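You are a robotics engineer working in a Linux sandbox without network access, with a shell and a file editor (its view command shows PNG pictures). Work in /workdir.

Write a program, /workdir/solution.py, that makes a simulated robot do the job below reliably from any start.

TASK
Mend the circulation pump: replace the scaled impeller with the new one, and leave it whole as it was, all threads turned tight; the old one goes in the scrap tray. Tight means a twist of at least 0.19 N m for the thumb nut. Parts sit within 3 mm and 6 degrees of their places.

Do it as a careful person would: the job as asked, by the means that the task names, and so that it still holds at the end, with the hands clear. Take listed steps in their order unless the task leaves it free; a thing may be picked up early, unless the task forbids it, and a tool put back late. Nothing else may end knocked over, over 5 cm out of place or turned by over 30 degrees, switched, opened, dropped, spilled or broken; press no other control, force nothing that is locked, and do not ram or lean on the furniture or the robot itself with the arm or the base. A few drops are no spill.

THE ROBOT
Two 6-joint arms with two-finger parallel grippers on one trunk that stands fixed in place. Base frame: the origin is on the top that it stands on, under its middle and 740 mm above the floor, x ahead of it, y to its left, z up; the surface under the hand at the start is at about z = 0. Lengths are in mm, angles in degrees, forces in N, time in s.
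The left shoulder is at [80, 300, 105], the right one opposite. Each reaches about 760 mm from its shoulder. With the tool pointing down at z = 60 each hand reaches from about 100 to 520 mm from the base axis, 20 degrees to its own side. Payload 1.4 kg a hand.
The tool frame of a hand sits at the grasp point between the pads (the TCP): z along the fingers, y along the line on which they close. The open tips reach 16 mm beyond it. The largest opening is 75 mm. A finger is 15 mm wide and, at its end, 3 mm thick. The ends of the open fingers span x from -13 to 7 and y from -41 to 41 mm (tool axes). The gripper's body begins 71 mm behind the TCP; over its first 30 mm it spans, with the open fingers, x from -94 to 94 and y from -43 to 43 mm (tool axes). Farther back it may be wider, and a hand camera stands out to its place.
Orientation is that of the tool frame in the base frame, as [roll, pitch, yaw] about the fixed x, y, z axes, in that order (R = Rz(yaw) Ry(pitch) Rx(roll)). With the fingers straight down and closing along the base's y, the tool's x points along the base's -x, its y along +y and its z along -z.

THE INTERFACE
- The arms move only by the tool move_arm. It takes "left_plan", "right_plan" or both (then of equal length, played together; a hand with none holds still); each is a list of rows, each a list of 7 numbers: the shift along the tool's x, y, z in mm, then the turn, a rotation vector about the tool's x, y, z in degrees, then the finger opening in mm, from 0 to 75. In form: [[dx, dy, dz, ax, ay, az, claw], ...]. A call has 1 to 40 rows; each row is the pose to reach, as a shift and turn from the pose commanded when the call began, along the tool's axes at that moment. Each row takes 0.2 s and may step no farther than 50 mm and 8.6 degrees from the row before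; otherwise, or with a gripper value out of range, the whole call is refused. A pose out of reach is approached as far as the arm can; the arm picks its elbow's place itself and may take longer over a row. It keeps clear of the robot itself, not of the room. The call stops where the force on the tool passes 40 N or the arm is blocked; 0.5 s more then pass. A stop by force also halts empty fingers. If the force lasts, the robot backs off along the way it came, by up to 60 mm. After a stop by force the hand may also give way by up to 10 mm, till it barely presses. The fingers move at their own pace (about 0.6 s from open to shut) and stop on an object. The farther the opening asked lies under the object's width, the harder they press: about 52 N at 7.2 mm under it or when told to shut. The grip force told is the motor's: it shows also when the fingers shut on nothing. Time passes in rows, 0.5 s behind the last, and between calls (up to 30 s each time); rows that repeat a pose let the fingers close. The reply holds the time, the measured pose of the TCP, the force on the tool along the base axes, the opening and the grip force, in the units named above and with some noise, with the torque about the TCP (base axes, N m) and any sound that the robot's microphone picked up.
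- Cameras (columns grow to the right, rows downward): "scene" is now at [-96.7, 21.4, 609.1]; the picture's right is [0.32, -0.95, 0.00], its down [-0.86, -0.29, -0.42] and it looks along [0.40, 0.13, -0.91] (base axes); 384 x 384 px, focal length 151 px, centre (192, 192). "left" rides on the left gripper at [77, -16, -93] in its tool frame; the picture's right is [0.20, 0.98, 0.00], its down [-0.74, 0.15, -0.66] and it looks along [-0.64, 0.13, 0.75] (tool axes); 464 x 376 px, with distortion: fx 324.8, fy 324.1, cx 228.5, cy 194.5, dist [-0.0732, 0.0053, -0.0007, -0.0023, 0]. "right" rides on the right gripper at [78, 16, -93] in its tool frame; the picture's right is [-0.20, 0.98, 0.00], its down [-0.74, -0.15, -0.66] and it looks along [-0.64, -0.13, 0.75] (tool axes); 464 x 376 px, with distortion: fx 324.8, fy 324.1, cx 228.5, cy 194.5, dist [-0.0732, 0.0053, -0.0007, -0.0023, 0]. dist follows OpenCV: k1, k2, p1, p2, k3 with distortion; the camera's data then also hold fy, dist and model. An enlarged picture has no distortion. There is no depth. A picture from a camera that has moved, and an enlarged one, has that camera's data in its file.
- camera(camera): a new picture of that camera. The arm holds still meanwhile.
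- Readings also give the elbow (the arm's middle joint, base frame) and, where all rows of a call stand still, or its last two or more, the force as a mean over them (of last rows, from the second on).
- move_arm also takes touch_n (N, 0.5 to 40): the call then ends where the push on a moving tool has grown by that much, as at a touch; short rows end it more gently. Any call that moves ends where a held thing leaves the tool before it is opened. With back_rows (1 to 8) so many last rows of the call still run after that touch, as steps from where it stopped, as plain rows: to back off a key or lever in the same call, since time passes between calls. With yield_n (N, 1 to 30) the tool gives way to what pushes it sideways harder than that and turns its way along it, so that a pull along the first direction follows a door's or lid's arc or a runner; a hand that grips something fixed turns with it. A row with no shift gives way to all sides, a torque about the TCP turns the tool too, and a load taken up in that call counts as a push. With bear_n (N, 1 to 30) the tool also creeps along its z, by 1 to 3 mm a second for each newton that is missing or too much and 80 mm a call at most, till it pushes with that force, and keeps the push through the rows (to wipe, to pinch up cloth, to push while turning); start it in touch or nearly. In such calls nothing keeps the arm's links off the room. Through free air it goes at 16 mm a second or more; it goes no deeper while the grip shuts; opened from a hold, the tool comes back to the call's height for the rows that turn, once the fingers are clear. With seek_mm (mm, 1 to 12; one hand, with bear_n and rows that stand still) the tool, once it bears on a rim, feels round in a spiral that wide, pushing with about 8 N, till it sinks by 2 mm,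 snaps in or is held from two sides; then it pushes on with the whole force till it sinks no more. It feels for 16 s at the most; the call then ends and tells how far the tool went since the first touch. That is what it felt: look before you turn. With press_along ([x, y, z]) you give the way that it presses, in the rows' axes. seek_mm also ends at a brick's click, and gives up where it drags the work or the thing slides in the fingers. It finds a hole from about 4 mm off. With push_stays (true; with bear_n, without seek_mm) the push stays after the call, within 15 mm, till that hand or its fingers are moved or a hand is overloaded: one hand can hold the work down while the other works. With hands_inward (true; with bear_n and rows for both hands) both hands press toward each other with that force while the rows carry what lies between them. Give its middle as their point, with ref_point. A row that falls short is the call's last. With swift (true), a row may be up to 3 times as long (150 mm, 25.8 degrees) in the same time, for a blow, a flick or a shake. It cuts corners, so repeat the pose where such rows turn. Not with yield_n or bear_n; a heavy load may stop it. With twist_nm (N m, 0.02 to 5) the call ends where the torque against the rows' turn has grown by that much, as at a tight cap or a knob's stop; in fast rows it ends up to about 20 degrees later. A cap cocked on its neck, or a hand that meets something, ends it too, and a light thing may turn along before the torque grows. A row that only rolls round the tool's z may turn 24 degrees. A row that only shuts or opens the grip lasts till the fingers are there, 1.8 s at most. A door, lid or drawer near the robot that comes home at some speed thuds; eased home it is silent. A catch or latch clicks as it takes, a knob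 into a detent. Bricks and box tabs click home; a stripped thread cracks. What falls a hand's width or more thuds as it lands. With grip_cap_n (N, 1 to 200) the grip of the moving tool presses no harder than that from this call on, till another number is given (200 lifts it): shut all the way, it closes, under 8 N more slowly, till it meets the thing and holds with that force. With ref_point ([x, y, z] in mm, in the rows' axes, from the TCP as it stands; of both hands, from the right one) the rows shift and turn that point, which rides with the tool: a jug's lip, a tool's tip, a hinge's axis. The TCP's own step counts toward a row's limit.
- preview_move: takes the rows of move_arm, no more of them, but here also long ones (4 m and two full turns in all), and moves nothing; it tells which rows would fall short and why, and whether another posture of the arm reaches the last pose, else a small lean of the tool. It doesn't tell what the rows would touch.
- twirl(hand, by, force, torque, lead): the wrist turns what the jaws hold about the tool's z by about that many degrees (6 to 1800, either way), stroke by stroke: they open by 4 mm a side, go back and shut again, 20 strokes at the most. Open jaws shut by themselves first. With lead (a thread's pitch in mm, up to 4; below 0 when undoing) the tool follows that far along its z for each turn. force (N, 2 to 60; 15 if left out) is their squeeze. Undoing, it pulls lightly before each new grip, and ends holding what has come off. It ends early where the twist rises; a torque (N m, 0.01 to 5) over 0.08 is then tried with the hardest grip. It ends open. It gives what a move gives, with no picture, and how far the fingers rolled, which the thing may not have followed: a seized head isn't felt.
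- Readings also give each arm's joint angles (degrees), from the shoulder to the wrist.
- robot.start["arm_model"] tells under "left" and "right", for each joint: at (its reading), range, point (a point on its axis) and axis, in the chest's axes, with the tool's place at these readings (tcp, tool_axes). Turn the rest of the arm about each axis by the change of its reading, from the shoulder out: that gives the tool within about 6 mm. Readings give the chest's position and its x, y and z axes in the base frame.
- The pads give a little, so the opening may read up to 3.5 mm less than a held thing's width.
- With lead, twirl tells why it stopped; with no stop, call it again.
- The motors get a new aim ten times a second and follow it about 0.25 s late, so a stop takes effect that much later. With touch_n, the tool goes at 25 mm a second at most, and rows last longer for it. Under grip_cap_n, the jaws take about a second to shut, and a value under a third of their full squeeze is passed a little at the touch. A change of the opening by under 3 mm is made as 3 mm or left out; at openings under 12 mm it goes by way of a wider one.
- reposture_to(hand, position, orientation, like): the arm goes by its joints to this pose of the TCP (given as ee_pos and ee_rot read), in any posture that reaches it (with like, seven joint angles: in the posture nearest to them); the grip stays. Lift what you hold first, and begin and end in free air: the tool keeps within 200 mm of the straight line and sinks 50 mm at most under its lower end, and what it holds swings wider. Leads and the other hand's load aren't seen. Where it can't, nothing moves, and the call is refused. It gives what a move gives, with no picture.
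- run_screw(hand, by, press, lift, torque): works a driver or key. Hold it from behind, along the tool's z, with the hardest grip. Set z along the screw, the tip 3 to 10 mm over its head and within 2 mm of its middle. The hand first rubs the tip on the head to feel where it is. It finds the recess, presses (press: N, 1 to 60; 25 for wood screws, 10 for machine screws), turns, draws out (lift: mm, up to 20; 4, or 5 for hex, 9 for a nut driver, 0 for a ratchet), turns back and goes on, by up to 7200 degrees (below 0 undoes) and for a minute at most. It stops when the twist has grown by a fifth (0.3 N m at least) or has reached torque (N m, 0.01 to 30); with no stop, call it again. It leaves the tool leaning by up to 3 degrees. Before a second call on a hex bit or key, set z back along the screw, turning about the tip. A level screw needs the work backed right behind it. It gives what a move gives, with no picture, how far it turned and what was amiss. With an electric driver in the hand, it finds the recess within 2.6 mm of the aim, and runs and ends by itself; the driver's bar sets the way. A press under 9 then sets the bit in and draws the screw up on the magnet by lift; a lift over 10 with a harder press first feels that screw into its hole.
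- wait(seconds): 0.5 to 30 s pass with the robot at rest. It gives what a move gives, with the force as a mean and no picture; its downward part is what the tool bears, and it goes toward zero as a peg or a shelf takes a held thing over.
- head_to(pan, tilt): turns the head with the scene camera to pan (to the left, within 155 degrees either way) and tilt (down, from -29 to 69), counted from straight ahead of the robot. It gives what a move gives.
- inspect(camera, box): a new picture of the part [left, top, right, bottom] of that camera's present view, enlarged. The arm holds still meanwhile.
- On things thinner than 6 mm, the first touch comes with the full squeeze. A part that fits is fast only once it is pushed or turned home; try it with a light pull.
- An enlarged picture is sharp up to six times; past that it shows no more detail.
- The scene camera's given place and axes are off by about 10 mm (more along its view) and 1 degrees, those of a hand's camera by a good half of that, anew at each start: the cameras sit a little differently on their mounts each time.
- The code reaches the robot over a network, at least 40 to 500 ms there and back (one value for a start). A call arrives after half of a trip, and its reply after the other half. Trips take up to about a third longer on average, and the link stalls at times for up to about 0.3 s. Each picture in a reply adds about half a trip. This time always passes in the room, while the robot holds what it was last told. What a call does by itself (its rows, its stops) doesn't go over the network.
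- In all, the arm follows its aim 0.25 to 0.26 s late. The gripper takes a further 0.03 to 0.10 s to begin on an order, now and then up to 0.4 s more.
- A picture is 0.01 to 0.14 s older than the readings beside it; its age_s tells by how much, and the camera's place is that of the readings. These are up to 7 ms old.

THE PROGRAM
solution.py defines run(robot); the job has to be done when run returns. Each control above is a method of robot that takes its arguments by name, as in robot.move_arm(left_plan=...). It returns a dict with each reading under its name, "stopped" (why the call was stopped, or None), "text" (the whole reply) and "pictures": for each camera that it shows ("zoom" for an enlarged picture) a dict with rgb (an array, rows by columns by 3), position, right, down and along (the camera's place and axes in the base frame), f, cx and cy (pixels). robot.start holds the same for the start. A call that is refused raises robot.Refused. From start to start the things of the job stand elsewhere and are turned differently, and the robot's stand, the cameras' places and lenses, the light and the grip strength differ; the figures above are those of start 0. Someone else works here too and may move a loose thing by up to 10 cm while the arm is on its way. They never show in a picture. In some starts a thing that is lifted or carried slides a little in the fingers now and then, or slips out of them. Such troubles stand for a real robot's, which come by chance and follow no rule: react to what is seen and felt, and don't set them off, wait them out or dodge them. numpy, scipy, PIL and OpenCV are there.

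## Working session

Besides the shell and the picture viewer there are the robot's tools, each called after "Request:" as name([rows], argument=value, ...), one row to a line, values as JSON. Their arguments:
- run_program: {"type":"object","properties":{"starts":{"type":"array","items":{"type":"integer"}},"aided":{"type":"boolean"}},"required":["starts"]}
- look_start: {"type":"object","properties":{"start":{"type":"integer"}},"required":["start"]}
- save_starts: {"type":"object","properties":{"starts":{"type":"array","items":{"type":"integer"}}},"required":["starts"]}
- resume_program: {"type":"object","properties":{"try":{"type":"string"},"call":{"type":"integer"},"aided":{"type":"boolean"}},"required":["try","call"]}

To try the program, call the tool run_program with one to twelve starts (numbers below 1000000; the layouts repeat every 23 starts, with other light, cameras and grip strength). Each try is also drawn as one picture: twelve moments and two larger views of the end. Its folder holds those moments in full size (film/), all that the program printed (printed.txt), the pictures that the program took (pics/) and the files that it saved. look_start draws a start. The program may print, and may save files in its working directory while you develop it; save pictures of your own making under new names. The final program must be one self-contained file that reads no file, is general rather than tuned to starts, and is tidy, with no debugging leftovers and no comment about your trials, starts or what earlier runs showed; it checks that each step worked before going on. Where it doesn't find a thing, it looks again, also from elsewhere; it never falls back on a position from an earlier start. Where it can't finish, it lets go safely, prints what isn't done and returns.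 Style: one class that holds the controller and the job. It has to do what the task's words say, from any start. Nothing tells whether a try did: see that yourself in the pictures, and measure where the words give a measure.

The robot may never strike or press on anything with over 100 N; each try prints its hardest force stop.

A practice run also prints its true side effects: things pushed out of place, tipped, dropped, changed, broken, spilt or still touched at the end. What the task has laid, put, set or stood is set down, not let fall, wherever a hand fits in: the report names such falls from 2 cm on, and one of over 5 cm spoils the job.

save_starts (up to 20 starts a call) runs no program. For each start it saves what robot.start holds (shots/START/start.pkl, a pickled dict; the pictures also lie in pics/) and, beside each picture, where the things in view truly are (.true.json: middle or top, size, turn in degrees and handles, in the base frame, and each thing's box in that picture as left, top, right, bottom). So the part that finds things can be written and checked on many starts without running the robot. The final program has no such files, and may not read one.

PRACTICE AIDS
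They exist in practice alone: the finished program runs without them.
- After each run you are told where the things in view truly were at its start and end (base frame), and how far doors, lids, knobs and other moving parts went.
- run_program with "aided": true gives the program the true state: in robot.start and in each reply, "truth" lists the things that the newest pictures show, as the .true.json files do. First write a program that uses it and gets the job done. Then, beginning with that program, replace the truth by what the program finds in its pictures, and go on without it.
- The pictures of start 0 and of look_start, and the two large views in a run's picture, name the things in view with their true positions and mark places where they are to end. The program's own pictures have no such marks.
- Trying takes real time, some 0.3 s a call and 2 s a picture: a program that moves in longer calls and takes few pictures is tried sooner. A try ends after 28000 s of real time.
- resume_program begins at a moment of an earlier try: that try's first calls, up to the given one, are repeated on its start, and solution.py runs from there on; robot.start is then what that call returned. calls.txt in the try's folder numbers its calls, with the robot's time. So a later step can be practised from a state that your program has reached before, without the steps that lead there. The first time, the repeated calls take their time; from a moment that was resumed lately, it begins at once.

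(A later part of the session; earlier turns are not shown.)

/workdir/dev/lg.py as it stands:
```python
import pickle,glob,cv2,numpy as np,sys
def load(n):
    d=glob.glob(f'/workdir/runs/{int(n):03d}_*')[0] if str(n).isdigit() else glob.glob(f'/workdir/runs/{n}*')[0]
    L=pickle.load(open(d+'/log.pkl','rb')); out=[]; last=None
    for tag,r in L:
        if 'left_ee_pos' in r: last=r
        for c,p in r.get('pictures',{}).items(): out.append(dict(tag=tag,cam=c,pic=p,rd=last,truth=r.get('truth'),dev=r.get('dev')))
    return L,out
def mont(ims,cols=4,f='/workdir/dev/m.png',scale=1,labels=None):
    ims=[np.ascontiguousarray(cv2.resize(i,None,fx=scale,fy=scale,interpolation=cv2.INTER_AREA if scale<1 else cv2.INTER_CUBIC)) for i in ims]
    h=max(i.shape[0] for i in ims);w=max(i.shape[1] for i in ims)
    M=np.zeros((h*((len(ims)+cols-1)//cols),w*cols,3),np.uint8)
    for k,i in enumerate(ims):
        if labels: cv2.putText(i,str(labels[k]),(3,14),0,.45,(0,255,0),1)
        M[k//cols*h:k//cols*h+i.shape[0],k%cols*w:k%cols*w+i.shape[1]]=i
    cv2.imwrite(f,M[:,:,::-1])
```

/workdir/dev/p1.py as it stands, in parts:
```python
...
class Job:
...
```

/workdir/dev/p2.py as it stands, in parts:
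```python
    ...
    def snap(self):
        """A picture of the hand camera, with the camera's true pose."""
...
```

```bash
cd /workdir/dev; cat ../runs/015*/dbg.txt | grep -v clock | cut -c1-200; cat > sv.py <<'E'
import sys;sys.path.insert(0,'..')
exec(open('p1.py').read()+open('p2.py').read()+(open('p3.py').read() if 'full' in sys.argv or __import__('os').path.exists('p3.py') else ''))
from lg import *
np.set_printoptions(suppress=True,precision=2,linewidth=170)
def folder(i): return [d.split('/')[-1] for d in sorted(glob.glob(f'/workdir/runs/01[45]_start{i}'))][0]
def job(i):
    class R: start=pickle.load(open(f'/workdir/shots/{i%23 if i>39 else i}/start.pkl','rb'))
    return Job(R)
def loadrun(name):
    L=pickle.load(open(f'/workdir/runs/{name}/log.pkl','rb')); out=[]; last=None
    for tag,r in L:
        if 'left_ee_pos' in r: last=r
        for c,p in r.get('pictures',{}).items(): out.append(dict(tag=tag,cam=c,pic=p,rd=last,truth=r.get('truth'),dev=r.get('dev')))
    return L,out
def hand(j,p):
    d=p['dev']; j.mount=d['mount']; j.state=dict(p['rd'],left_gripper_width=d['width'])
    j.call=lambda *a,**k: dict(pictures=dict(left=p['pic'])); j.tool=lambda: d['tool']
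    pic=Job.snap(j); del j.call, j.tool
    return pic
def tdict(t): 
    o={}
    for x in t:
        n=x['name']
        if n=='thumb nut': n='nut1' if 'nut0' in o else 'nut0'
        o[n]=x
    return o
E
python3 -c "
from sv import *
ims=[]
for i in (0,2,3,7,9,14,16,17,21):
    L,P=loadrun(folder(i)); o=[p for p in P if p['cam']=='overview'][0]['pic']['rgb']; ims.append(cv2.resize(o,None,fx=.5,fy=.5,interpolation=cv2.INTER_AREA)[:420,:620])
mont(ims,3)"
```

```text
mount [ 1.22  1.86  7.08 -0.39 -0.06  0.36] 0.97
mount [ 4.37  1.6   2.12 -0.1   0.35 -0.11] 0.98
mount [-3.25  1.56  1.54 -0.08  0.21  0.35] 0.98
mount [-5.37  1.94 -9.45 -0.36 -0.22  0.43] 0.9
mount [ 0.55 -1.48  6.01 -0.11  0.14  0.24] 1.0
mount [-2.26  4.19  5.08 -0.03  0.26 -0.29] 0.98
mount [-1.6   2.64  3.58 -0.5   0.32  0.24] 0.98
mount [-1.88  0.06  1.08  0.17  0.19  0.23] 0.95
mount [-3.35 -0.19  1.23  0.01  0.32  0.37] 0.97
mount [-5.91  0.99 22.9   0.27  0.09 -0.15] 0.99
mount [ 2.04  1.18 -4.59  0.65  0.34 -0.11] 0.98
```

View /workdir/dev/m.png

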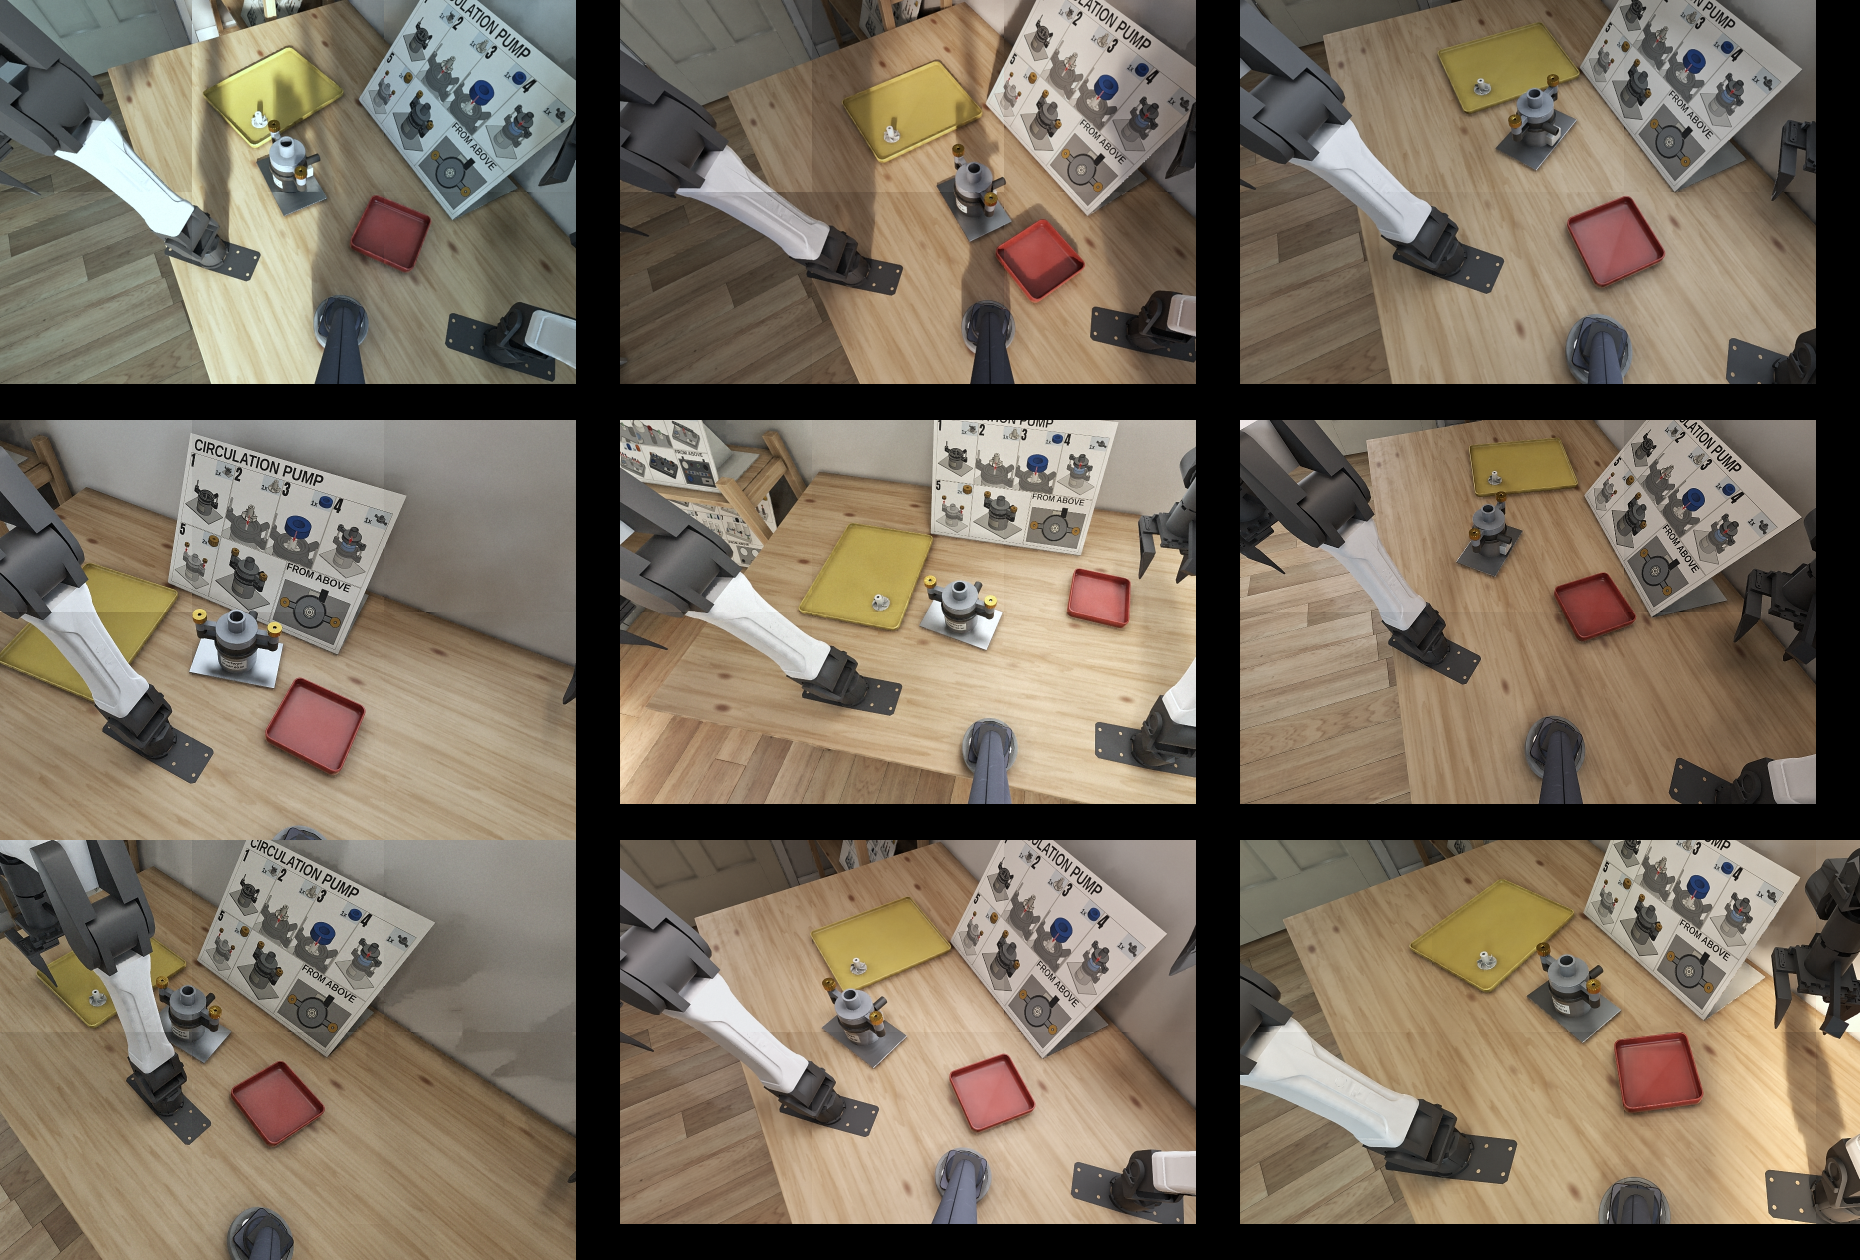

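```bash
cd /workdir/dev; ls -la; cat p1.py
```

```text
total 5656
drwxr-xr-x 2 agent agent    4096 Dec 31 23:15 .
drwxr-xr-x 7 agent agent    4096 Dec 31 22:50 ..
-rw-r--r-- 1 agent agent     256 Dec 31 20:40 CT9.npy
-rw-r--r-- 1 agent agent     272 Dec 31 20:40 V.npy
-rw-r--r-- 1 agent agent    2266 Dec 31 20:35 ba1.py
-rw-r--r-- 1 agent agent    3513 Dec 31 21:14 ba2.py
-rw-r--r-- 1 agent agent    2458 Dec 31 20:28 base0.py
-rw-r--r-- 1 agent agent     432 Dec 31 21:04 build.py
-rw-r--r-- 1 agent agent   23954 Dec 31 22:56 core.py
-rw-r--r-- 1 agent agent    2618 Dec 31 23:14 dbg.py
-rw-r--r-- 1 agent agent     802 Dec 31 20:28 e1.py
-rw-r--r-- 1 agent agent    1058 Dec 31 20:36 e2.py
-rw-r--r-- 1 agent agent    2018 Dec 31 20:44 e3.py
-rw-r--r-- 1 agent agent    1396 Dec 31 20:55 e4.py
-rw-r--r-- 1 agent agent    3525 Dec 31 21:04 e5.py
-rw-r--r-- 1 agent agent    4201 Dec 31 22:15 e6.py
-rw-r--r-- 1 agent agent    1112 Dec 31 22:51 e7.py
-rw-r--r-- 1 agent agent    1485 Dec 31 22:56 e8.py
-rw-r--r-- 1 agent agent     803 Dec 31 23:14 e9.py
-rw-r--r-- 1 agent agent    1055 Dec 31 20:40 err1.py
-rw-r--r-- 1 agent agent    4867 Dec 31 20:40 fing.py
-rw-r--r-- 1 agent agent     931 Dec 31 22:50 kfit.py
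-rw-r--r-- 1 agent agent    1562 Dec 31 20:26 kin.py
-rw-r--r-- 1 agent agent     545 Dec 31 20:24 lay.py
-rw-r--r-- 1 agent agent    1097 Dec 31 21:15 lay2.py
-rw-r--r-- 1 agent agent     982 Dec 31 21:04 lg.py
-rw-r--r-- 1 agent agent 3468247 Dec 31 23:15 m.png
-rw-r--r-- 1 agent agent 2132939 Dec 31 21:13 m2.png
-rw-r--r-- 1 agent agent   10871 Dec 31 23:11 p1.py
-rw-r--r-- 1 agent agent   13085 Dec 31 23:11 p2.py
-rw-r--r-- 1 agent agent    1187 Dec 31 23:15 sv.py
-rw-r--r-- 1 agent agent     640 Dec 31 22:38 tl.py
-rw-r--r-- 1 agent agent    7127 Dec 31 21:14 vis.py
-rw-r--r-- 1 agent agent    1295 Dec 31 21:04 x0.py
-rw-r--r-- 1 agent agent    3466 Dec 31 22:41 y0.py
"""Replaces the circulation pump's impeller with the left arm.

Everything is located by fitting outlines to pictures: roughly with the scene camera, then closely with the
hand camera. Lengths are in mm, angles in degrees, and poses are 4 x 4 matrices.
"""
from types import SimpleNamespace

import cv2
import numpy as np
from scipy.spatial.transform import Rotation

inv = np.linalg.inv
norm = np.linalg.norm


def rot(v):
    """Rotation matrix of a rotation vector."""
    return cv2.Rodrigues(np.radians(np.asarray(v, float)))[0]


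def frame(p=(0, 0, 0), R=None):
    T = np.eye(4)
    T[:3, 3] = p
    if R is not None:
        T[:3, :3] = R
    return T


def turn(x=0, y=0, z=0):
    return frame(R=rot([x, y, z]))


def up(z):
    return frame((0, 0, z))


def pose_of(x):
    """Pose from a shift and a rotation vector."""
    return frame(x[:3], rot(x[3:6]))


def vec_of(T):
    """Shift and rotation vector of a pose."""
    return np.r_[T[:3, 3], np.degrees(Rotation.from_matrix(T[:3, :3]).as_rotvec())]


def apply(T, P):
    return np.asarray(P, float) @ T[:3, :3].T + T[:3, 3]


def wrap(a, period=360):
    return (a + period / 2) % period - period / 2


def yaw_of(T):
    return np.degrees(np.arctan2(-T[0, 1], T[1, 1]))


def slope_of(T):
    return np.degrees(np.arccos(np.clip(T[2, 2], -1, 1)))


def upright(T, z):
    """The level pose at height z with the place and yaw of T."""
    return frame((T[0, 3], T[1, 3], z)) @ turn(z=yaw_of(T))


def tube(x, y, r_in, r_out, z0, z1, edges=""):
    """Edges that show: o and i the outer and inner one on top, b the outer one below, s the sides."""
    return ("tube", x, y, r_in, r_out, z0, z1, edges)


def box(x0, x1, y0, y1, z0, z1, edges=""):
    """Edges that show: x and y the top ones along these axes."""
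    return ("box", x0, x1, y0, y1, z0, z1, edges)


def moved(shape, x, z):
    """A shape, shifted along x and z."""
    return [(kind, a + x, b + x * (kind == "box"), c, d, z0 + z, z1 + z, edges)
            for kind, a, b, c, d, z0, z1, edges in shape]


DOWN = frame(R=np.diag([-1.0, 1.0, -1.0]))
PAD = np.array([-1.0, 0.0, 10.0])
FINGER = np.array([[-37.06, 1.39, -20.86], [-7.4, -0.04, 14.83], [4.68, 0.25, 15.85],
                   [5.65, 2.69, 15.78], [5.78, 7.48, -11.83], [5.91, 13.21, -25.86]])
STIFFNESS = np.array([95.0, 95.0, 95.0, 11.0, 11.0, 11.0])
RAY = np.r_[0:12:0.8, 12:40:2, 40:130:3]

STUD = 68.0
NUT = [tube(0, 0, 3.08, 12.6, 0, 16, "ois")]
RING = [tube(0, 0, 12.7, 29, 0, 17, "ois")]
IMPELLER = [tube(0, 0, 3.2, 8.08, 9, 28, "ois"), tube(0, 0, 0, 20.8, 0, 8, "b")]
COVER = [tube(0, 0, 11.8, 16.05, 18.9, 47, "ois"), tube(0, 0, 12, 37.85, 0, 18.9, "o"),
         box(-60, -30, -8.4, 8.4, 0, 9.7, "x"), box(30, 60, -8.4, 8.4, 0, 9.7, "x"),
         tube(-STUD, 0, 3.66, 9.86, 0, 19, "ois"), tube(STUD, 0, 3.66, 9.86, 0, 19, "ois")]
BODY = [box(-84.4, 84.4, -54.5, 54.5, 0, 6, "xy"), tube(0, 0, 0, 36, 4, 66), tube(0, 0, 35, 42.8, 60, 67, "o"),
        tube(0, 0, 30.5, 37.9, 66, 82, "oi"), tube(0, 0, 23.1, 31.5, 66, 78.7, "i"), tube(0, 0, 0, 3, 66, 89.5, "os"),
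        box(-60, -36, -8, 8, 64, 72.8, "x"), box(36, 60, -8, 8, 64, 72.8, "x"),
        tube(-STUD, 0, 0, 9.85, 64, 82, "os"), tube(-STUD, 0, 0, 2.65, 82, 113, "os"),
        tube(STUD, 0, 0, 9.85, 64, 82, "os"), tube(STUD, 0, 0, 2.65, 82, 113, "os"),
        box(10, 30, 30, 66, 60, 80), box(-20, 20, 30, 50, 20, 55)]


class Job:
    def __init__(self, robot):
        self.robot = robot
        self.state = robot.start
        model = robot.start["arm_model"]["left"]
        chest = np.array(robot.start["chest position"])
        joints = [0, 1, 3, 4, 5, 6]
        self.q_at = np.array(model["at"])[joints]
        self.limits = np.array(model["range"])[joints]
        self.points = np.array(model["point"])[joints] + chest
        axes = np.array(model["axis"])[joints]
        self.axes = axes / norm(axes, axis=1)[:, None]
        self.home = frame(model["tcp"] + chest, Rotation.from_matrix(np.array(model["tool_axes"]).T).as_matrix())
        self.base = self.points[0, :2]
        self.offsets = np.zeros(6)
        self.command = self.reading()
        self.opening = 75.0
        self.mount = inv(self.camera_pose(robot.start["pictures"]["left"])) @ self.reading()

    # ---- kinematics

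    def fk(self, q, jacobian=False):
        T = np.eye(4)
        lines = []
        for point, axis, angle in zip(self.points, self.axes, q - self.q_at):
            lines.append((apply(T, point), T[:3, :3] @ axis))
            R = rot(axis * angle)
            T = T @ frame(point - R @ point, R)
        T = T @ self.home
        if not jacobian:
            return T
        at, along = np.array(lines).transpose(1, 0, 2)
        return T, np.vstack([np.radians(np.cross(along, T[:3, 3] - at)).T, along.T])

    def ik(self, T, q):
        """Joint angles for a pose, and whether they were found."""
        q = q.copy()
        for _ in range(25):
            F, J = self.fk(q, True)
            error = np.r_[T[:3, 3] - F[:3, 3], np.degrees(cv2.Rodrigues(T[:3, :3] @ F[:3, :3].T)[0][:, 0])]
            if np.abs(error).max() < 0.01:
                return q, True
            step = np.linalg.solve(J.T @ J + 1e-4 * np.eye(6), J.T @ error)
            q += step * min(1, 20 / np.abs(step).max())
        return q, False

    def joints(self):
        return np.array(self.state["left_joint angles"])[[0, 1, 3, 4, 5, 6]]

    def reading(self, hand="left"):
        R = Rotation.from_euler("xyz", self.state[hand + "_ee_rot"], degrees=True).as_matrix()
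        return frame(self.state[hand + "_ee_pos"], R)

    def corrected(self, q, read, offsets):
        return self.fk(q + offsets) @ inv(self.fk(q)) @ read

    def tool(self):
        """Where the tool truly is."""
        return self.corrected(self.joints(), self.reading(), self.offsets)

    def azimuth(self, p):
        return np.degrees(np.arctan2(p[1] - self.base[1], p[0] - self.base[0]))

    def radius(self, p):
        return norm(p[:2] - self.base)

    def polar(self, radius, azimuth, z=0):
        a = np.radians(azimuth)
        return np.r_[self.base + radius * np.array([np.cos(a), np.sin(a)]), z]

    def hand_pose(self, p, spin=0, tilt=0):
        """Pads at p, spun about the vertical and tilted about the closing axis."""
        return frame(p) @ turn(z=self.azimuth(p) + spin) @ turn(y=-tilt) @ DOWN @ frame(-PAD)

    def posture(self, T):
        """True joint angles for a pose, and their least distance from a limit."""
        azimuth = self.azimuth(T[:3, 3])
        q, found = self.ik(T, np.array([-azimuth, 15, 90, 70, 90, wrap(yaw_of(T) - azimuth)]))
        motors = q - self.offsets
        margin = min((motors - self.limits[:, 0]).min(), (self.limits[:, 1] - motors).min(), motors[2] - 20)
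        return q, margin if found else -99.0

    def reachable(self, *poses):
        return all(self.posture(T)[1] > 1.5 for T in poses)

    def raised(self, T, z):
        """The pose over T with the pads at height z, leaning outward as far as the reach needs."""
        p = apply(T, PAD)
        outward = turn(z=self.azimuth(p))
        for height in np.r_[z:p[2]:-15]:
            for lean in range(0, 52, 3):
                U = frame((p[0], p[1], height)) @ outward @ turn(y=-lean) @ inv(outward) @ frame(-p) @ T
                if self.reachable(U):
                    return U
        return T

    def loaded(self, T, push):
        """The pose to aim at so that the soft arm stands at T while it pushes down with that force."""
        q = self.posture(T)[0]
        levers = np.degrees(self.fk(q, True)[1][2]) / 1000
        return self.fk(q - np.degrees(levers * push / STIFFNESS))

    # ---- motion

    def call(self, name, **arguments):
        reply = getattr(self.robot, name)(**arguments)
        if "left_ee_pos" in reply:
            self.state = reply
        return reply

    def follow(self, steps, hold=1, **options):
        """Plays true poses as rows; a number among them is a row that sets the fingers.

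        Returns why the arm stopped early, if it did.
        """
        q = self.joints() + self.offsets
        aim, plan = self.command, []
        for step in steps:
            if np.isscalar(step):
                self.opening = step
            else:
                q = self.ik(step, q)[0]
                aim = self.fk(np.clip(q - self.offsets, self.limits[:, 0] + 0.3, self.limits[:, 1] - 0.3))
                last = plan[-1][0] if plan else self.command
                pace = (120, 25) if options.get("swift") else (45, 8)
                plan += [(T, self.opening) for T in self.line(last, aim, *pace)[:-1]]
            plan.append((aim, self.opening))
        plan += plan[-1:] * hold
        while plan:
            part, plan = plan[:40], plan[40:]
            rows = [[*map(float, vec_of(inv(self.command) @ T)), float(opening)] for T, opening in part]
            reply = self.call("move_arm", left_plan=rows, **options)
            short = any("out of reach" in key for key in reply)
            self.command = self.reading() if reply["stopped"] or short else part[-1][0]
            if reply["stopped"]:
                return reply["stopped"]
        return None

    @staticmethod
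    def line(A, B, step=25.0, swing=6.0):
        x = vec_of(inv(A) @ B)
        n = int(max(1, np.ceil(norm(x[:3]) / step), np.ceil(norm(x[3:]) / swing)))
        return [A @ pose_of(x * k / n) for k in range(1, n + 1)]

    def arc(self, A, B, step=35.0):
        """Poses from A to B along which all joints turn evenly."""
        a, b = self.posture(A)[0], self.posture(B)[0]
        path = [self.fk(q) for q in np.linspace(a, b, 13)]
        moves = np.array([vec_of(inv(S) @ T) for S, T in zip(path, path[1:])])
        n = 12 * max(norm(moves[:, :3], axis=1).max() / step, norm(moves[:, 3:], axis=1).max() / 7.5)
        return [self.fk(q) for q in np.linspace(a, b, int(n) + 2)[1:]]

    def go(self, T, step=25.0, **options):
        return self.follow(self.line(self.tool(), T, step), **options)

    def travel(self, T, height):
        """Goes to a pose up, across with the pads at that height, and down."""
        A = self.tool()
        B, C = self.raised(A, height), self.raised(T, height)
        legs = [(S, E) for S, E in ((A, B), (B, C), (C, T)) if S is not E]
        return self.follow([pose for S, E in legs for pose in self.arc(S, E)])

    def settle(self, T, within=0.6, tries=3, step=10.0):
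        """Goes to a pose in free air and works off what friction leaves over."""
        stopped = self.go(T, step)
        for _ in range(tries):
            miss = vec_of(inv(self.tool()) @ T)
            if stopped or (norm(miss[:3]) < within and norm(miss[3:]) < 0.5) or norm(miss[:3]) > 8:
                break
            self.command = self.command @ pose_of(-0.6 * miss)
            stopped = self.follow([T])
        return stopped
```

```bash
cd /workdir/dev; cat p2.py; cat dbg.py; cat build.py; cat e9.py; cat sv.py
```

```text
    # ---- pictures

    @staticmethod
    def camera_pose(picture):
        axes = np.array([picture["right"], picture["down"], picture["along"]]).T
        return frame(picture["position"], Rotation.from_matrix(axes).as_matrix())

    @staticmethod
    def project(picture, X):
        z = np.maximum(X[..., 2], 1.0)
        x, y = X[..., 0] / z, X[..., 1] / z
        if "dist" in picture:
            k1, k2, p1, p2, k3 = picture["dist"]
            r2 = np.minimum(x * x + y * y, 3)
            g = 1 + r2 * (k1 + r2 * (k2 + r2 * k3))
            x, y = x * g + 2 * p1 * x * y + p2 * (r2 + 2 * x * x), y * g + p1 * (r2 + 2 * y * y) + 2 * p2 * x * y
        return np.stack([picture["f"] * x + picture["cx"] - 0.5, picture.get("fy", picture["f"]) * y + picture["cy"] - 0.5], -1)

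    def snap(self):
        """A picture of the hand camera, with the camera's true pose."""
        picture = self.call("camera", camera="left")["pictures"]["left"]
        far = [[5.9, 30, -66], [5.9, 0, -70], [-70, 1.4, -58]]
        outline = np.vstack([FINGER, far]) + [0, self.state["left_gripper_width"] / 2, 0]
        hidden = np.zeros(picture["rgb"].shape[:2], np.uint8)
        for side in (-1, 1):
            for corners in ([0, 1, 2, 3, 4, 7, 8], [4, 5, 6, 7, 8]):
                uv = self.project(picture, apply(self.mount, outline[corners] * [1, side, 1]))
                cv2.fillConvexPoly(hidden, cv2.convexHull(np.round(uv).astype(np.int32)), 1)
        hidden = cv2.dilate(hidden, np.ones((7, 7), np.uint8)) > 0
        return self.prepare(dict(picture, pose=self.tool() @ inv(self.mount)), hidden)

    def overview(self):
        """The bench in the scene camera, joined from enlarged tiles."""
        whole = self.call("camera", camera="scene")["pictures"]["scene"]
        pose = self.camera_pose(whole)
        bench = [(x, y, z) for x, y in ((60, -250), (0, 620), (520, -300), (600, 600)) for z in (0, 100)]
        uv = self.project(whole, apply(inv(pose), bench))
        size, tile, zoom = len(whole["rgb"]), 96, 4
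        counts = np.minimum(np.ceil(np.ptp(uv, axis=0) / tile - 0.25), size // tile).astype(int)
        corner = np.clip((uv.min(0) + uv.max(0) - counts * tile) / 2, 0, size - counts * tile).astype(int)
        rows = []
        for top in corner[1] + tile * np.arange(counts[1]):
            boxes = [[int(left), int(top), int(left + tile), int(top + tile)]
                     for left in corner[0] + tile * np.arange(counts[0])]
            tiles = [self.call("inspect", camera="scene", box=b)["pictures"]["zoom"]["rgb"] for b in boxes]
            rows.append(np.hstack([cv2.resize(t, (tile * zoom, tile * zoom)) for t in tiles]))
        return self.prepare(dict(rgb=np.vstack(rows), pose=pose, f=whole["f"] * zoom,
                                 cx=(whole["cx"] - corner[0]) * zoom, cy=(whole["cy"] - corner[1]) * zoom))

    def prepare(self, picture, hidden=None):
        image = cv2.GaussianBlur(np.sqrt(picture["rgb"].astype(np.float32) + 10) * 16, (0, 0), 0.7)
        hidden = np.zeros(image.shape[:2], bool) if hidden is None else hidden
        return dict(picture, image=image, hidden=hidden, slant=self.slant(image, hidden))

    @staticmethod
    def slant(image, hidden):
        """At each pixel the cosine and sine of twice the edge's direction, fading where there is no edge."""
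        soft = cv2.GaussianBlur(image, (0, 0), 1.2)
        gx, gy = cv2.Sobel(soft, -1, 1, 0) / 8, cv2.Sobel(soft, -1, 0, 1) / 8
        xx, xy, yy = (gx * gx).sum(2), (gx * gy).sum(2), (gy * gy).sum(2)
        return (np.stack([xx - yy, 2 * xy]) / (xx + yy + 16) * ~hidden).astype(np.float32)

    # ---- outline fitting

    @staticmethod
    def outline(shape, eye, step):
        """Points and tangents of a shape's marked edges."""
        points, tangents = [], []

        def add_line(a, b, step):
            a, b = np.array(a, float), np.array(b, float)
            n = max(3, int(norm(b - a) / step))
            points.append(a + (np.arange(n)[:, None] + 0.5) / n * (b - a))
            tangents.append(np.tile((b - a) / norm(b - a), (n, 1)))

        for kind, a, b, c, d, z0, z1, edges in shape:
            if kind == "box":
                if "x" in edges:
                    for y in (c, d):
                        add_line((a, y, z1), (b, y, z1), step * (2 if z1 < 10 else 1))
                if "y" in edges:
                    for x in (a, b):
                        add_line((x, c, z1), (x, d, z1), step * (2 if z1 < 10 else 1))
                continue
            for mark, r, z in (("o", d, z1), ("i", c, z1), ("b", d, z0)):
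                if mark in edges:
                    t = np.linspace(0, 2 * np.pi, max(20, int(2 * np.pi * r / step)), endpoint=False)
                    points.append(np.c_[a + r * np.cos(t), b + r * np.sin(t), 0 * t + z])
                    tangents.append(np.c_[-np.sin(t), np.cos(t), 0 * t])
            if "s" in edges:
                toward = np.arctan2(eye[1] - b, eye[0] - a)
                spread = np.arccos(min(1, d / max(1e-6, np.hypot(eye[0] - a, eye[1] - b))))
                for t in (toward - spread, toward + spread):
                    x, y = a + d * np.cos(t), b + d * np.sin(t)
                    add_line((x, y, z0), (x, y, z1), step)
        return np.vstack(points), np.vstack(tangents)

    @staticmethod
    def inside(shape, P, margin):
        x, y, z = P[..., 0], P[..., 1], P[..., 2]
        hit = np.zeros(x.shape, bool)
        for kind, a, b, c, d, z0, z1, _ in shape:
            level = (z > z0 + min(margin, 0)) & (z < z1 - margin)
            if kind == "box":
                hit |= level & (x > a + margin) & (x < b - margin) & (y > c + margin) & (y < d - margin)
            else:
                r2 = (x - a) ** 2 + (y - b) ** 2
                hit |= level & (r2 < (d - margin) ** 2) & (r2 >= (max(0, c + margin) ** 2 if c else 0))
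        return hit

    def on_picture(self, picture, pose, P, tangents):
        """Pixels and edge normals of model points, and which of them are in view."""
        X = apply(pose, P)
        uv = self.project(picture, X)
        t = self.project(picture, apply(pose, P + 0.2 * tangents)) - uv
        t /= norm(t, axis=1)[:, None] + 1e-9
        h, w = picture["hidden"].shape
        seen = (uv > 3).all(1) & (uv < [w - 4, h - 4]).all(1) & (X[:, 2] > 20) & (norm(X[:, :2], axis=1) < 1.6 * X[:, 2])
        seen[seen] = ~picture["hidden"][uv[seen, 1].astype(int), uv[seen, 0].astype(int)]
        return uv, np.c_[t[:, 1], -t[:, 0]], seen

    def visible(self, picture, shape, pose, others=(), step=2.0):
        """Edge points of a shape that the camera sees, with their pixels and normals."""
        eye = inv(pose)[:3, 3]
        P, tangents = self.outline(shape, eye, step)
        uv, normals, seen = self.on_picture(picture, pose, P, tangents)
        rays = eye - P[seen]
        rays = P[seen][:, None] + (rays / norm(rays, axis=1)[:, None])[:, None] * RAY[:, None]
        covered = self.inside(shape, rays, 0.3).any(1)
        for other, its_pose in others:
            covered |= self.inside(other, apply(inv(its_pose) @ pose, rays[:, 3:]), -0.7).any(1)
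        seen[seen] = ~covered
        return P[seen], uv[seen], normals[seen]

    @staticmethod
    def edge_search(picture, uv, normals, reach):
        """Nearest clear edge along each normal: its pixel and its weight."""
        s = np.arange(-reach - 1, reach + 1.01, 0.5)
        along = np.c_[-normals[:, 1], normals[:, 0]]
        profile = 0
        for k in (-1.3, 0, 1.3):
            q = (uv[:, None] + normals[:, None] * s[:, None] + k * along[:, None]).astype(np.float32)
            profile = profile + cv2.remap(picture["image"], q[..., 0], q[..., 1], cv2.INTER_LINEAR, borderMode=cv2.BORDER_REPLICATE) / 3
        g = norm(profile[:, 4:] - profile[:, :-4], axis=2) / 2
        s = s[3:-3]
        before, here, after = g[:, :-2], g[:, 1:-1], g[:, 2:]
        merit = np.where((here >= before) & (here > after), np.sqrt(np.minimum(here, 25)) * np.exp(-(s / reach) ** 2), 0)
        at = np.arange(len(uv)), merit.argmax(1)
        shift = s[at[1]] + 0.25 * (before[at] - after[at]) / np.minimum(before[at] - 2 * here[at] + after[at], -1e-6)
        weight = np.clip((here[at] - 1.5) / 6, 0, 1) * (merit[at] > 0)
        return uv + normals * np.clip(shift, -reach, reach)[:, None], weight

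    @staticmethod
    def slide(picture, uv, normals, reach):
        """How well the edges agree with the picture, for every shift within reach."""
        slant = np.pad(picture["slant"], ((0, 0), (reach, reach), (reach, reach)))
        size = 2 * reach + 1
        score = np.zeros((size, size), np.float32)
        for (u, v), (nx, ny) in zip(np.round(uv).astype(int), normals.astype(np.float32)):
            score += slant[0, v:v + size, u:u + size] * (nx * nx - ny * ny) + slant[1, v:v + size, u:u + size] * (2 * nx * ny)
        return score / max(1, len(uv))

    def refine(self, picture, sample, prior, spread, start=None, reaches=(6, 4, 3, 2, 2)):
        """Fits a pose to the edges. sample(pose) gives points, pixels and normals.

        prior is the expected pose and spread its uncertainty along and about its own axes.
        Returns the pose, the share of points that lie on an edge, and the pose's uncertainty.
        """
        x = np.zeros(6) if start is None else vec_of(inv(prior) @ start)
        stiffness = np.asarray(spread, float) ** -2
        for reach in reaches:
            P, uv, normals = sample(prior @ pose_of(x))
            if len(P) < 12:
                return prior, 0.0, np.asarray(spread, float)
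            found, weight = self.edge_search(picture, uv, normals, reach)

            def misses(x):
                return ((self.project(picture, apply(prior @ pose_of(x), P)) - found) * normals).sum(1)

            for _ in range(3):
                r = misses(x)
                J = np.stack([(misses(x + 1e-3 * e) - r) / 1e-3 for e in np.eye(6)], 1)
                w = weight / (1 + (4 * r / reach) ** 2) ** 1.5 / 0.6 ** 2
                H = J.T @ (J * w[:, None]) + np.diag(stiffness)
                x = x - np.linalg.solve(H, J.T @ (w * r) + x * stiffness)
        share = np.mean((np.abs(misses(x)) < 0.8) & (weight > 0.15))
        return prior @ pose_of(x), share, np.sqrt(np.diag(inv(H)))

    def locate(self, picture, shape, pose, centre, spread, others=(), reach=0, depths=(0,), yaws=(0,), keep=3):
        """Pose of a shape in the camera's frame, searched for around the expected one."""
        centre = frame(centre)

        def sample(T, step=2.0):
            P, uv, normals = self.visible(picture, shape, T @ inv(centre), others, step)
            return P - centre[:3, 3], uv, normals

        prior = pose @ centre
        starts = []
        for depth in depths if reach else ():
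            for yaw in yaws:
                T = frame(prior[:3, 3] / norm(prior[:3, 3]) * depth) @ prior @ turn(z=yaw)
                P, uv, normals = sample(T, 3.0)
                if len(P) >= 12:
                    score = self.slide(picture, uv, normals, reach)
                    v, u = np.unravel_index(score.argmax(), score.shape)
                    starts.append((score.max(), frame(np.array([u - reach, v - reach, 0]) * T[2, 3] / picture["f"]) @ T))
        starts = [T for _, T in sorted(starts, key=lambda s: -s[0])[:keep]] or [prior]
        T, share, doubt = max((self.refine(picture, sample, prior, spread, T) for T in starts), key=lambda fit: fit[1])
        return T @ inv(centre), share, doubt

    def finger_edges(self, width):
        points, tangents = [], []
        for side in (-1, 1):
            for k, count in enumerate((20, 8, 2, 14, 20)):
                if k < 2 and side < 0 and width < 45:
                    continue
                edge = FINGER[k + 1] - FINGER[k]
                u = np.linspace(0.1, 0.9, count) if count > 2 else np.array([0.35, 0.6])
                points.append((FINGER[k] + u[:, None] * edge + [0, width / 2, 0]) * [1, side, 1])
                tangents.append(np.tile(edge / norm(edge) * [1, side, 1], (count, 1)))
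        return np.vstack(points), np.vstack(tangents)

    def fit_mount(self, picture, width):
        """The tool's pose in the camera's frame, from the outline of the empty fingers."""
        picture = self.prepare(picture)
        P, tangents = self.finger_edges(width)

        def sample(T):
            uv, normals, seen = self.on_picture(picture, T, P, tangents)
            return P[seen], uv[seen], normals[seen]

        told = inv(self.camera_pose(picture)) @ self.reading()
        starts = []
        for depth in range(-20, 21, 4):
            T = frame([0, 0, depth]) @ told
            score = self.slide(picture, *sample(T)[1:], 40)
            v, u = np.unravel_index(score.argmax(), score.shape)
            starts.append((score.max(), frame(np.array([u - 40, v - 40, 0]) * T[2, 3] / picture["f"]) @ T))
        starts.sort(key=lambda s: -s[0])
        return max((self.refine(picture, sample, told, [12, 12, 12, 0.6, 0.6, 0.6], T) for _, T in starts[:3]), key=lambda fit: fit[1])


import pickle, base64, zlib, time
np.set_printoptions(suppress=True, precision=2, linewidth=170)
_out = open('dbg.txt', 'w', buffering=1) if __import__('os').getcwd() != '/workdir/dev' else None
def say(*a): print(*a, file=_out)
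class Dbg(Job):
    def __init__(self, robot):
        self.log, self.marks, self.ncalls, self.truth = [], {}, 0, {}
        self.note(robot.start, "start")
        super().__init__(robot)
    def note(self, r, tag):
        k = 0
        for t in r.get("truth", ()):
            n = t["name"]
            if n == "thumb nut": n = "nut%d" % k; k += 1
            self.truth[n] = t
        self.log.append((tag, {k: v for k, v in r.items() if k != "text"}))
    def call(self, name, **a):
        r = super().call(name, **a); self.ncalls += 1
        self.note(r, (name, {k: (v[-1] if k.endswith("plan") else v) for k, v in a.items()}))
        odd = [k[:150] + ('' if v is True or v is None else ' ' + str(v)[:100]) for k, v in r.items() if not k.startswith(("left_", "right_", "chest", "head", "left joints", "right joints", "stopped")) and k not in ("t", "text", "pictures", "truth", "arm_model")]
        if name not in ('preview_move', 'camera', 'inspect') and (r.get("stopped") or odd): say("   !", self.ncalls, r.get("t"), str(r.get("stopped"))[:150], odd)
        return r
    def snap(self):
        p = super().snap()
        self.log[-1][1]["dev"] = dict(tag=self.ncalls, tool=self.tool(), mount=self.mount.copy(), pump=getattr(self, "pump", None), width=self.state["left_gripper_width"], grasp=getattr(self, "grasp", None))
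        return p
    def overview(self):
        p = super().overview()
        for _, r in self.log[-16:]:
            if "zoom" in r.get("pictures", {}): r["pictures"] = {}
        self.log.append(("overview", dict(pictures=dict(overview={k: p[k] for k in ("rgb", "pose", "f", "cx", "cy")}), truth=list(self.truth.values()))))
        return p
    def checkpoint(self, name):
        state = {k: v for k, v in self.__dict__.items() if k not in ("robot", "log", "marks")}
        state["state"] = {k: v for k, v in self.state.items() if k not in ("pictures", "arm_model")}
        self.marks[name] = pickle.dumps(state)
        say("== checkpoint", name, self.ncalls, self.state["t"])
    @classmethod
    def resume(cls, robot, blob):
        self = cls.__new__(cls)
        self.__dict__.update(pickle.loads(zlib.decompress(base64.b64decode(blob))))
        self.robot, self.log, self.marks = robot, [], {}
        return self
    def save(self):
        pickle.dump(self.log, open("log.pkl", "wb")); pickle.dump(self.marks, open("marks.pkl", "wb"))
import sys,glob,pickle,base64,zlib
src=''.join(open(f'/workdir/dev/{n}.py').read()+'\n' for n in sys.argv[1].split('+'))
blob=None
if len(sys.argv)>2:
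    d=glob.glob(f'/workdir/runs/{sys.argv[2]}*')[0];m=pickle.load(open(d+'/marks.pkl','rb'))[sys.argv[3]]
    print(d.split('/')[-1],'call',pickle.loads(m)['ncalls']);blob=base64.b64encode(zlib.compress(m)).decode()
open('/workdir/solution.py','w').write(src+f'\nBLOB={blob!r}\n')
def run(robot):
    j=Dbg(robot); t0=time.time()
    try:
        j.travel(j.hand_pose(j.polar(280,90,160)),165)
        T,share,d=j.fit_mount(j.snap(),75); say('mount',vec_of(T@inv(j.mount)),round(share,2)); j.mount=T
        j.overview()
        t=j.truth['pump cover']; j.pump=frame([*t['centre'][:2],0])@turn(z=t['yaw']); c=j.pump[:3,3]
        j.travel(j.raised(j.hand_pose(j.polar(j.radius(c)-30,j.azimuth(c),100)),165),165); j.snap()
        c=np.array(j.truth['new impeller']['centre'])
        j.travel(j.raised(j.hand_pose(j.polar(j.radius(c)-55,j.azimuth(c),20)),110),165); j.snap()
        c=np.array(j.truth['scrap tray']['centre'])
        j.travel(j.raised(j.hand_pose(j.polar(j.radius(c)-90,j.azimuth(c),20)),165),165); j.snap()
        say('clock',t0,time.time())
    finally: j.save()
import sys;sys.path.insert(0,'..')
exec(open('p1.py').read()+open('p2.py').read()+(open('p3.py').read() if 'full' in sys.argv or __import__('os').path.exists('p3.py') else ''))
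from lg import *
np.set_printoptions(suppress=True,precision=2,linewidth=170)
def folder(i): return [d.split('/')[-1] for d in sorted(glob.glob(f'/workdir/runs/01[45]_start{i}'))][0]
def job(i):
    class R: start=pickle.load(open(f'/workdir/shots/{i%23 if i>39 else i}/start.pkl','rb'))
    return Job(R)
def loadrun(name):
    L=pickle.load(open(f'/workdir/runs/{name}/log.pkl','rb')); out=[]; last=None
    for tag,r in L:
        if 'left_ee_pos' in r: last=r
        for c,p in r.get('pictures',{}).items(): out.append(dict(tag=tag,cam=c,pic=p,rd=last,truth=r.get('truth'),dev=r.get('dev')))
    return L,out
def hand(j,p):
    d=p['dev']; j.mount=d['mount']; j.state=dict(p['rd'],left_gripper_width=d['width'])
    j.call=lambda *a,**k: dict(pictures=dict(left=p['pic'])); j.tool=lambda: d['tool']
    pic=Job.snap(j); del j.call, j.tool
    return pic
def tdict(t): 
    o={}
    for x in t:
        n=x['name']
        if n=='thumb nut': n='nut1' if 'nut0' in o else 'nut0'
        o[n]=x
    return o
```

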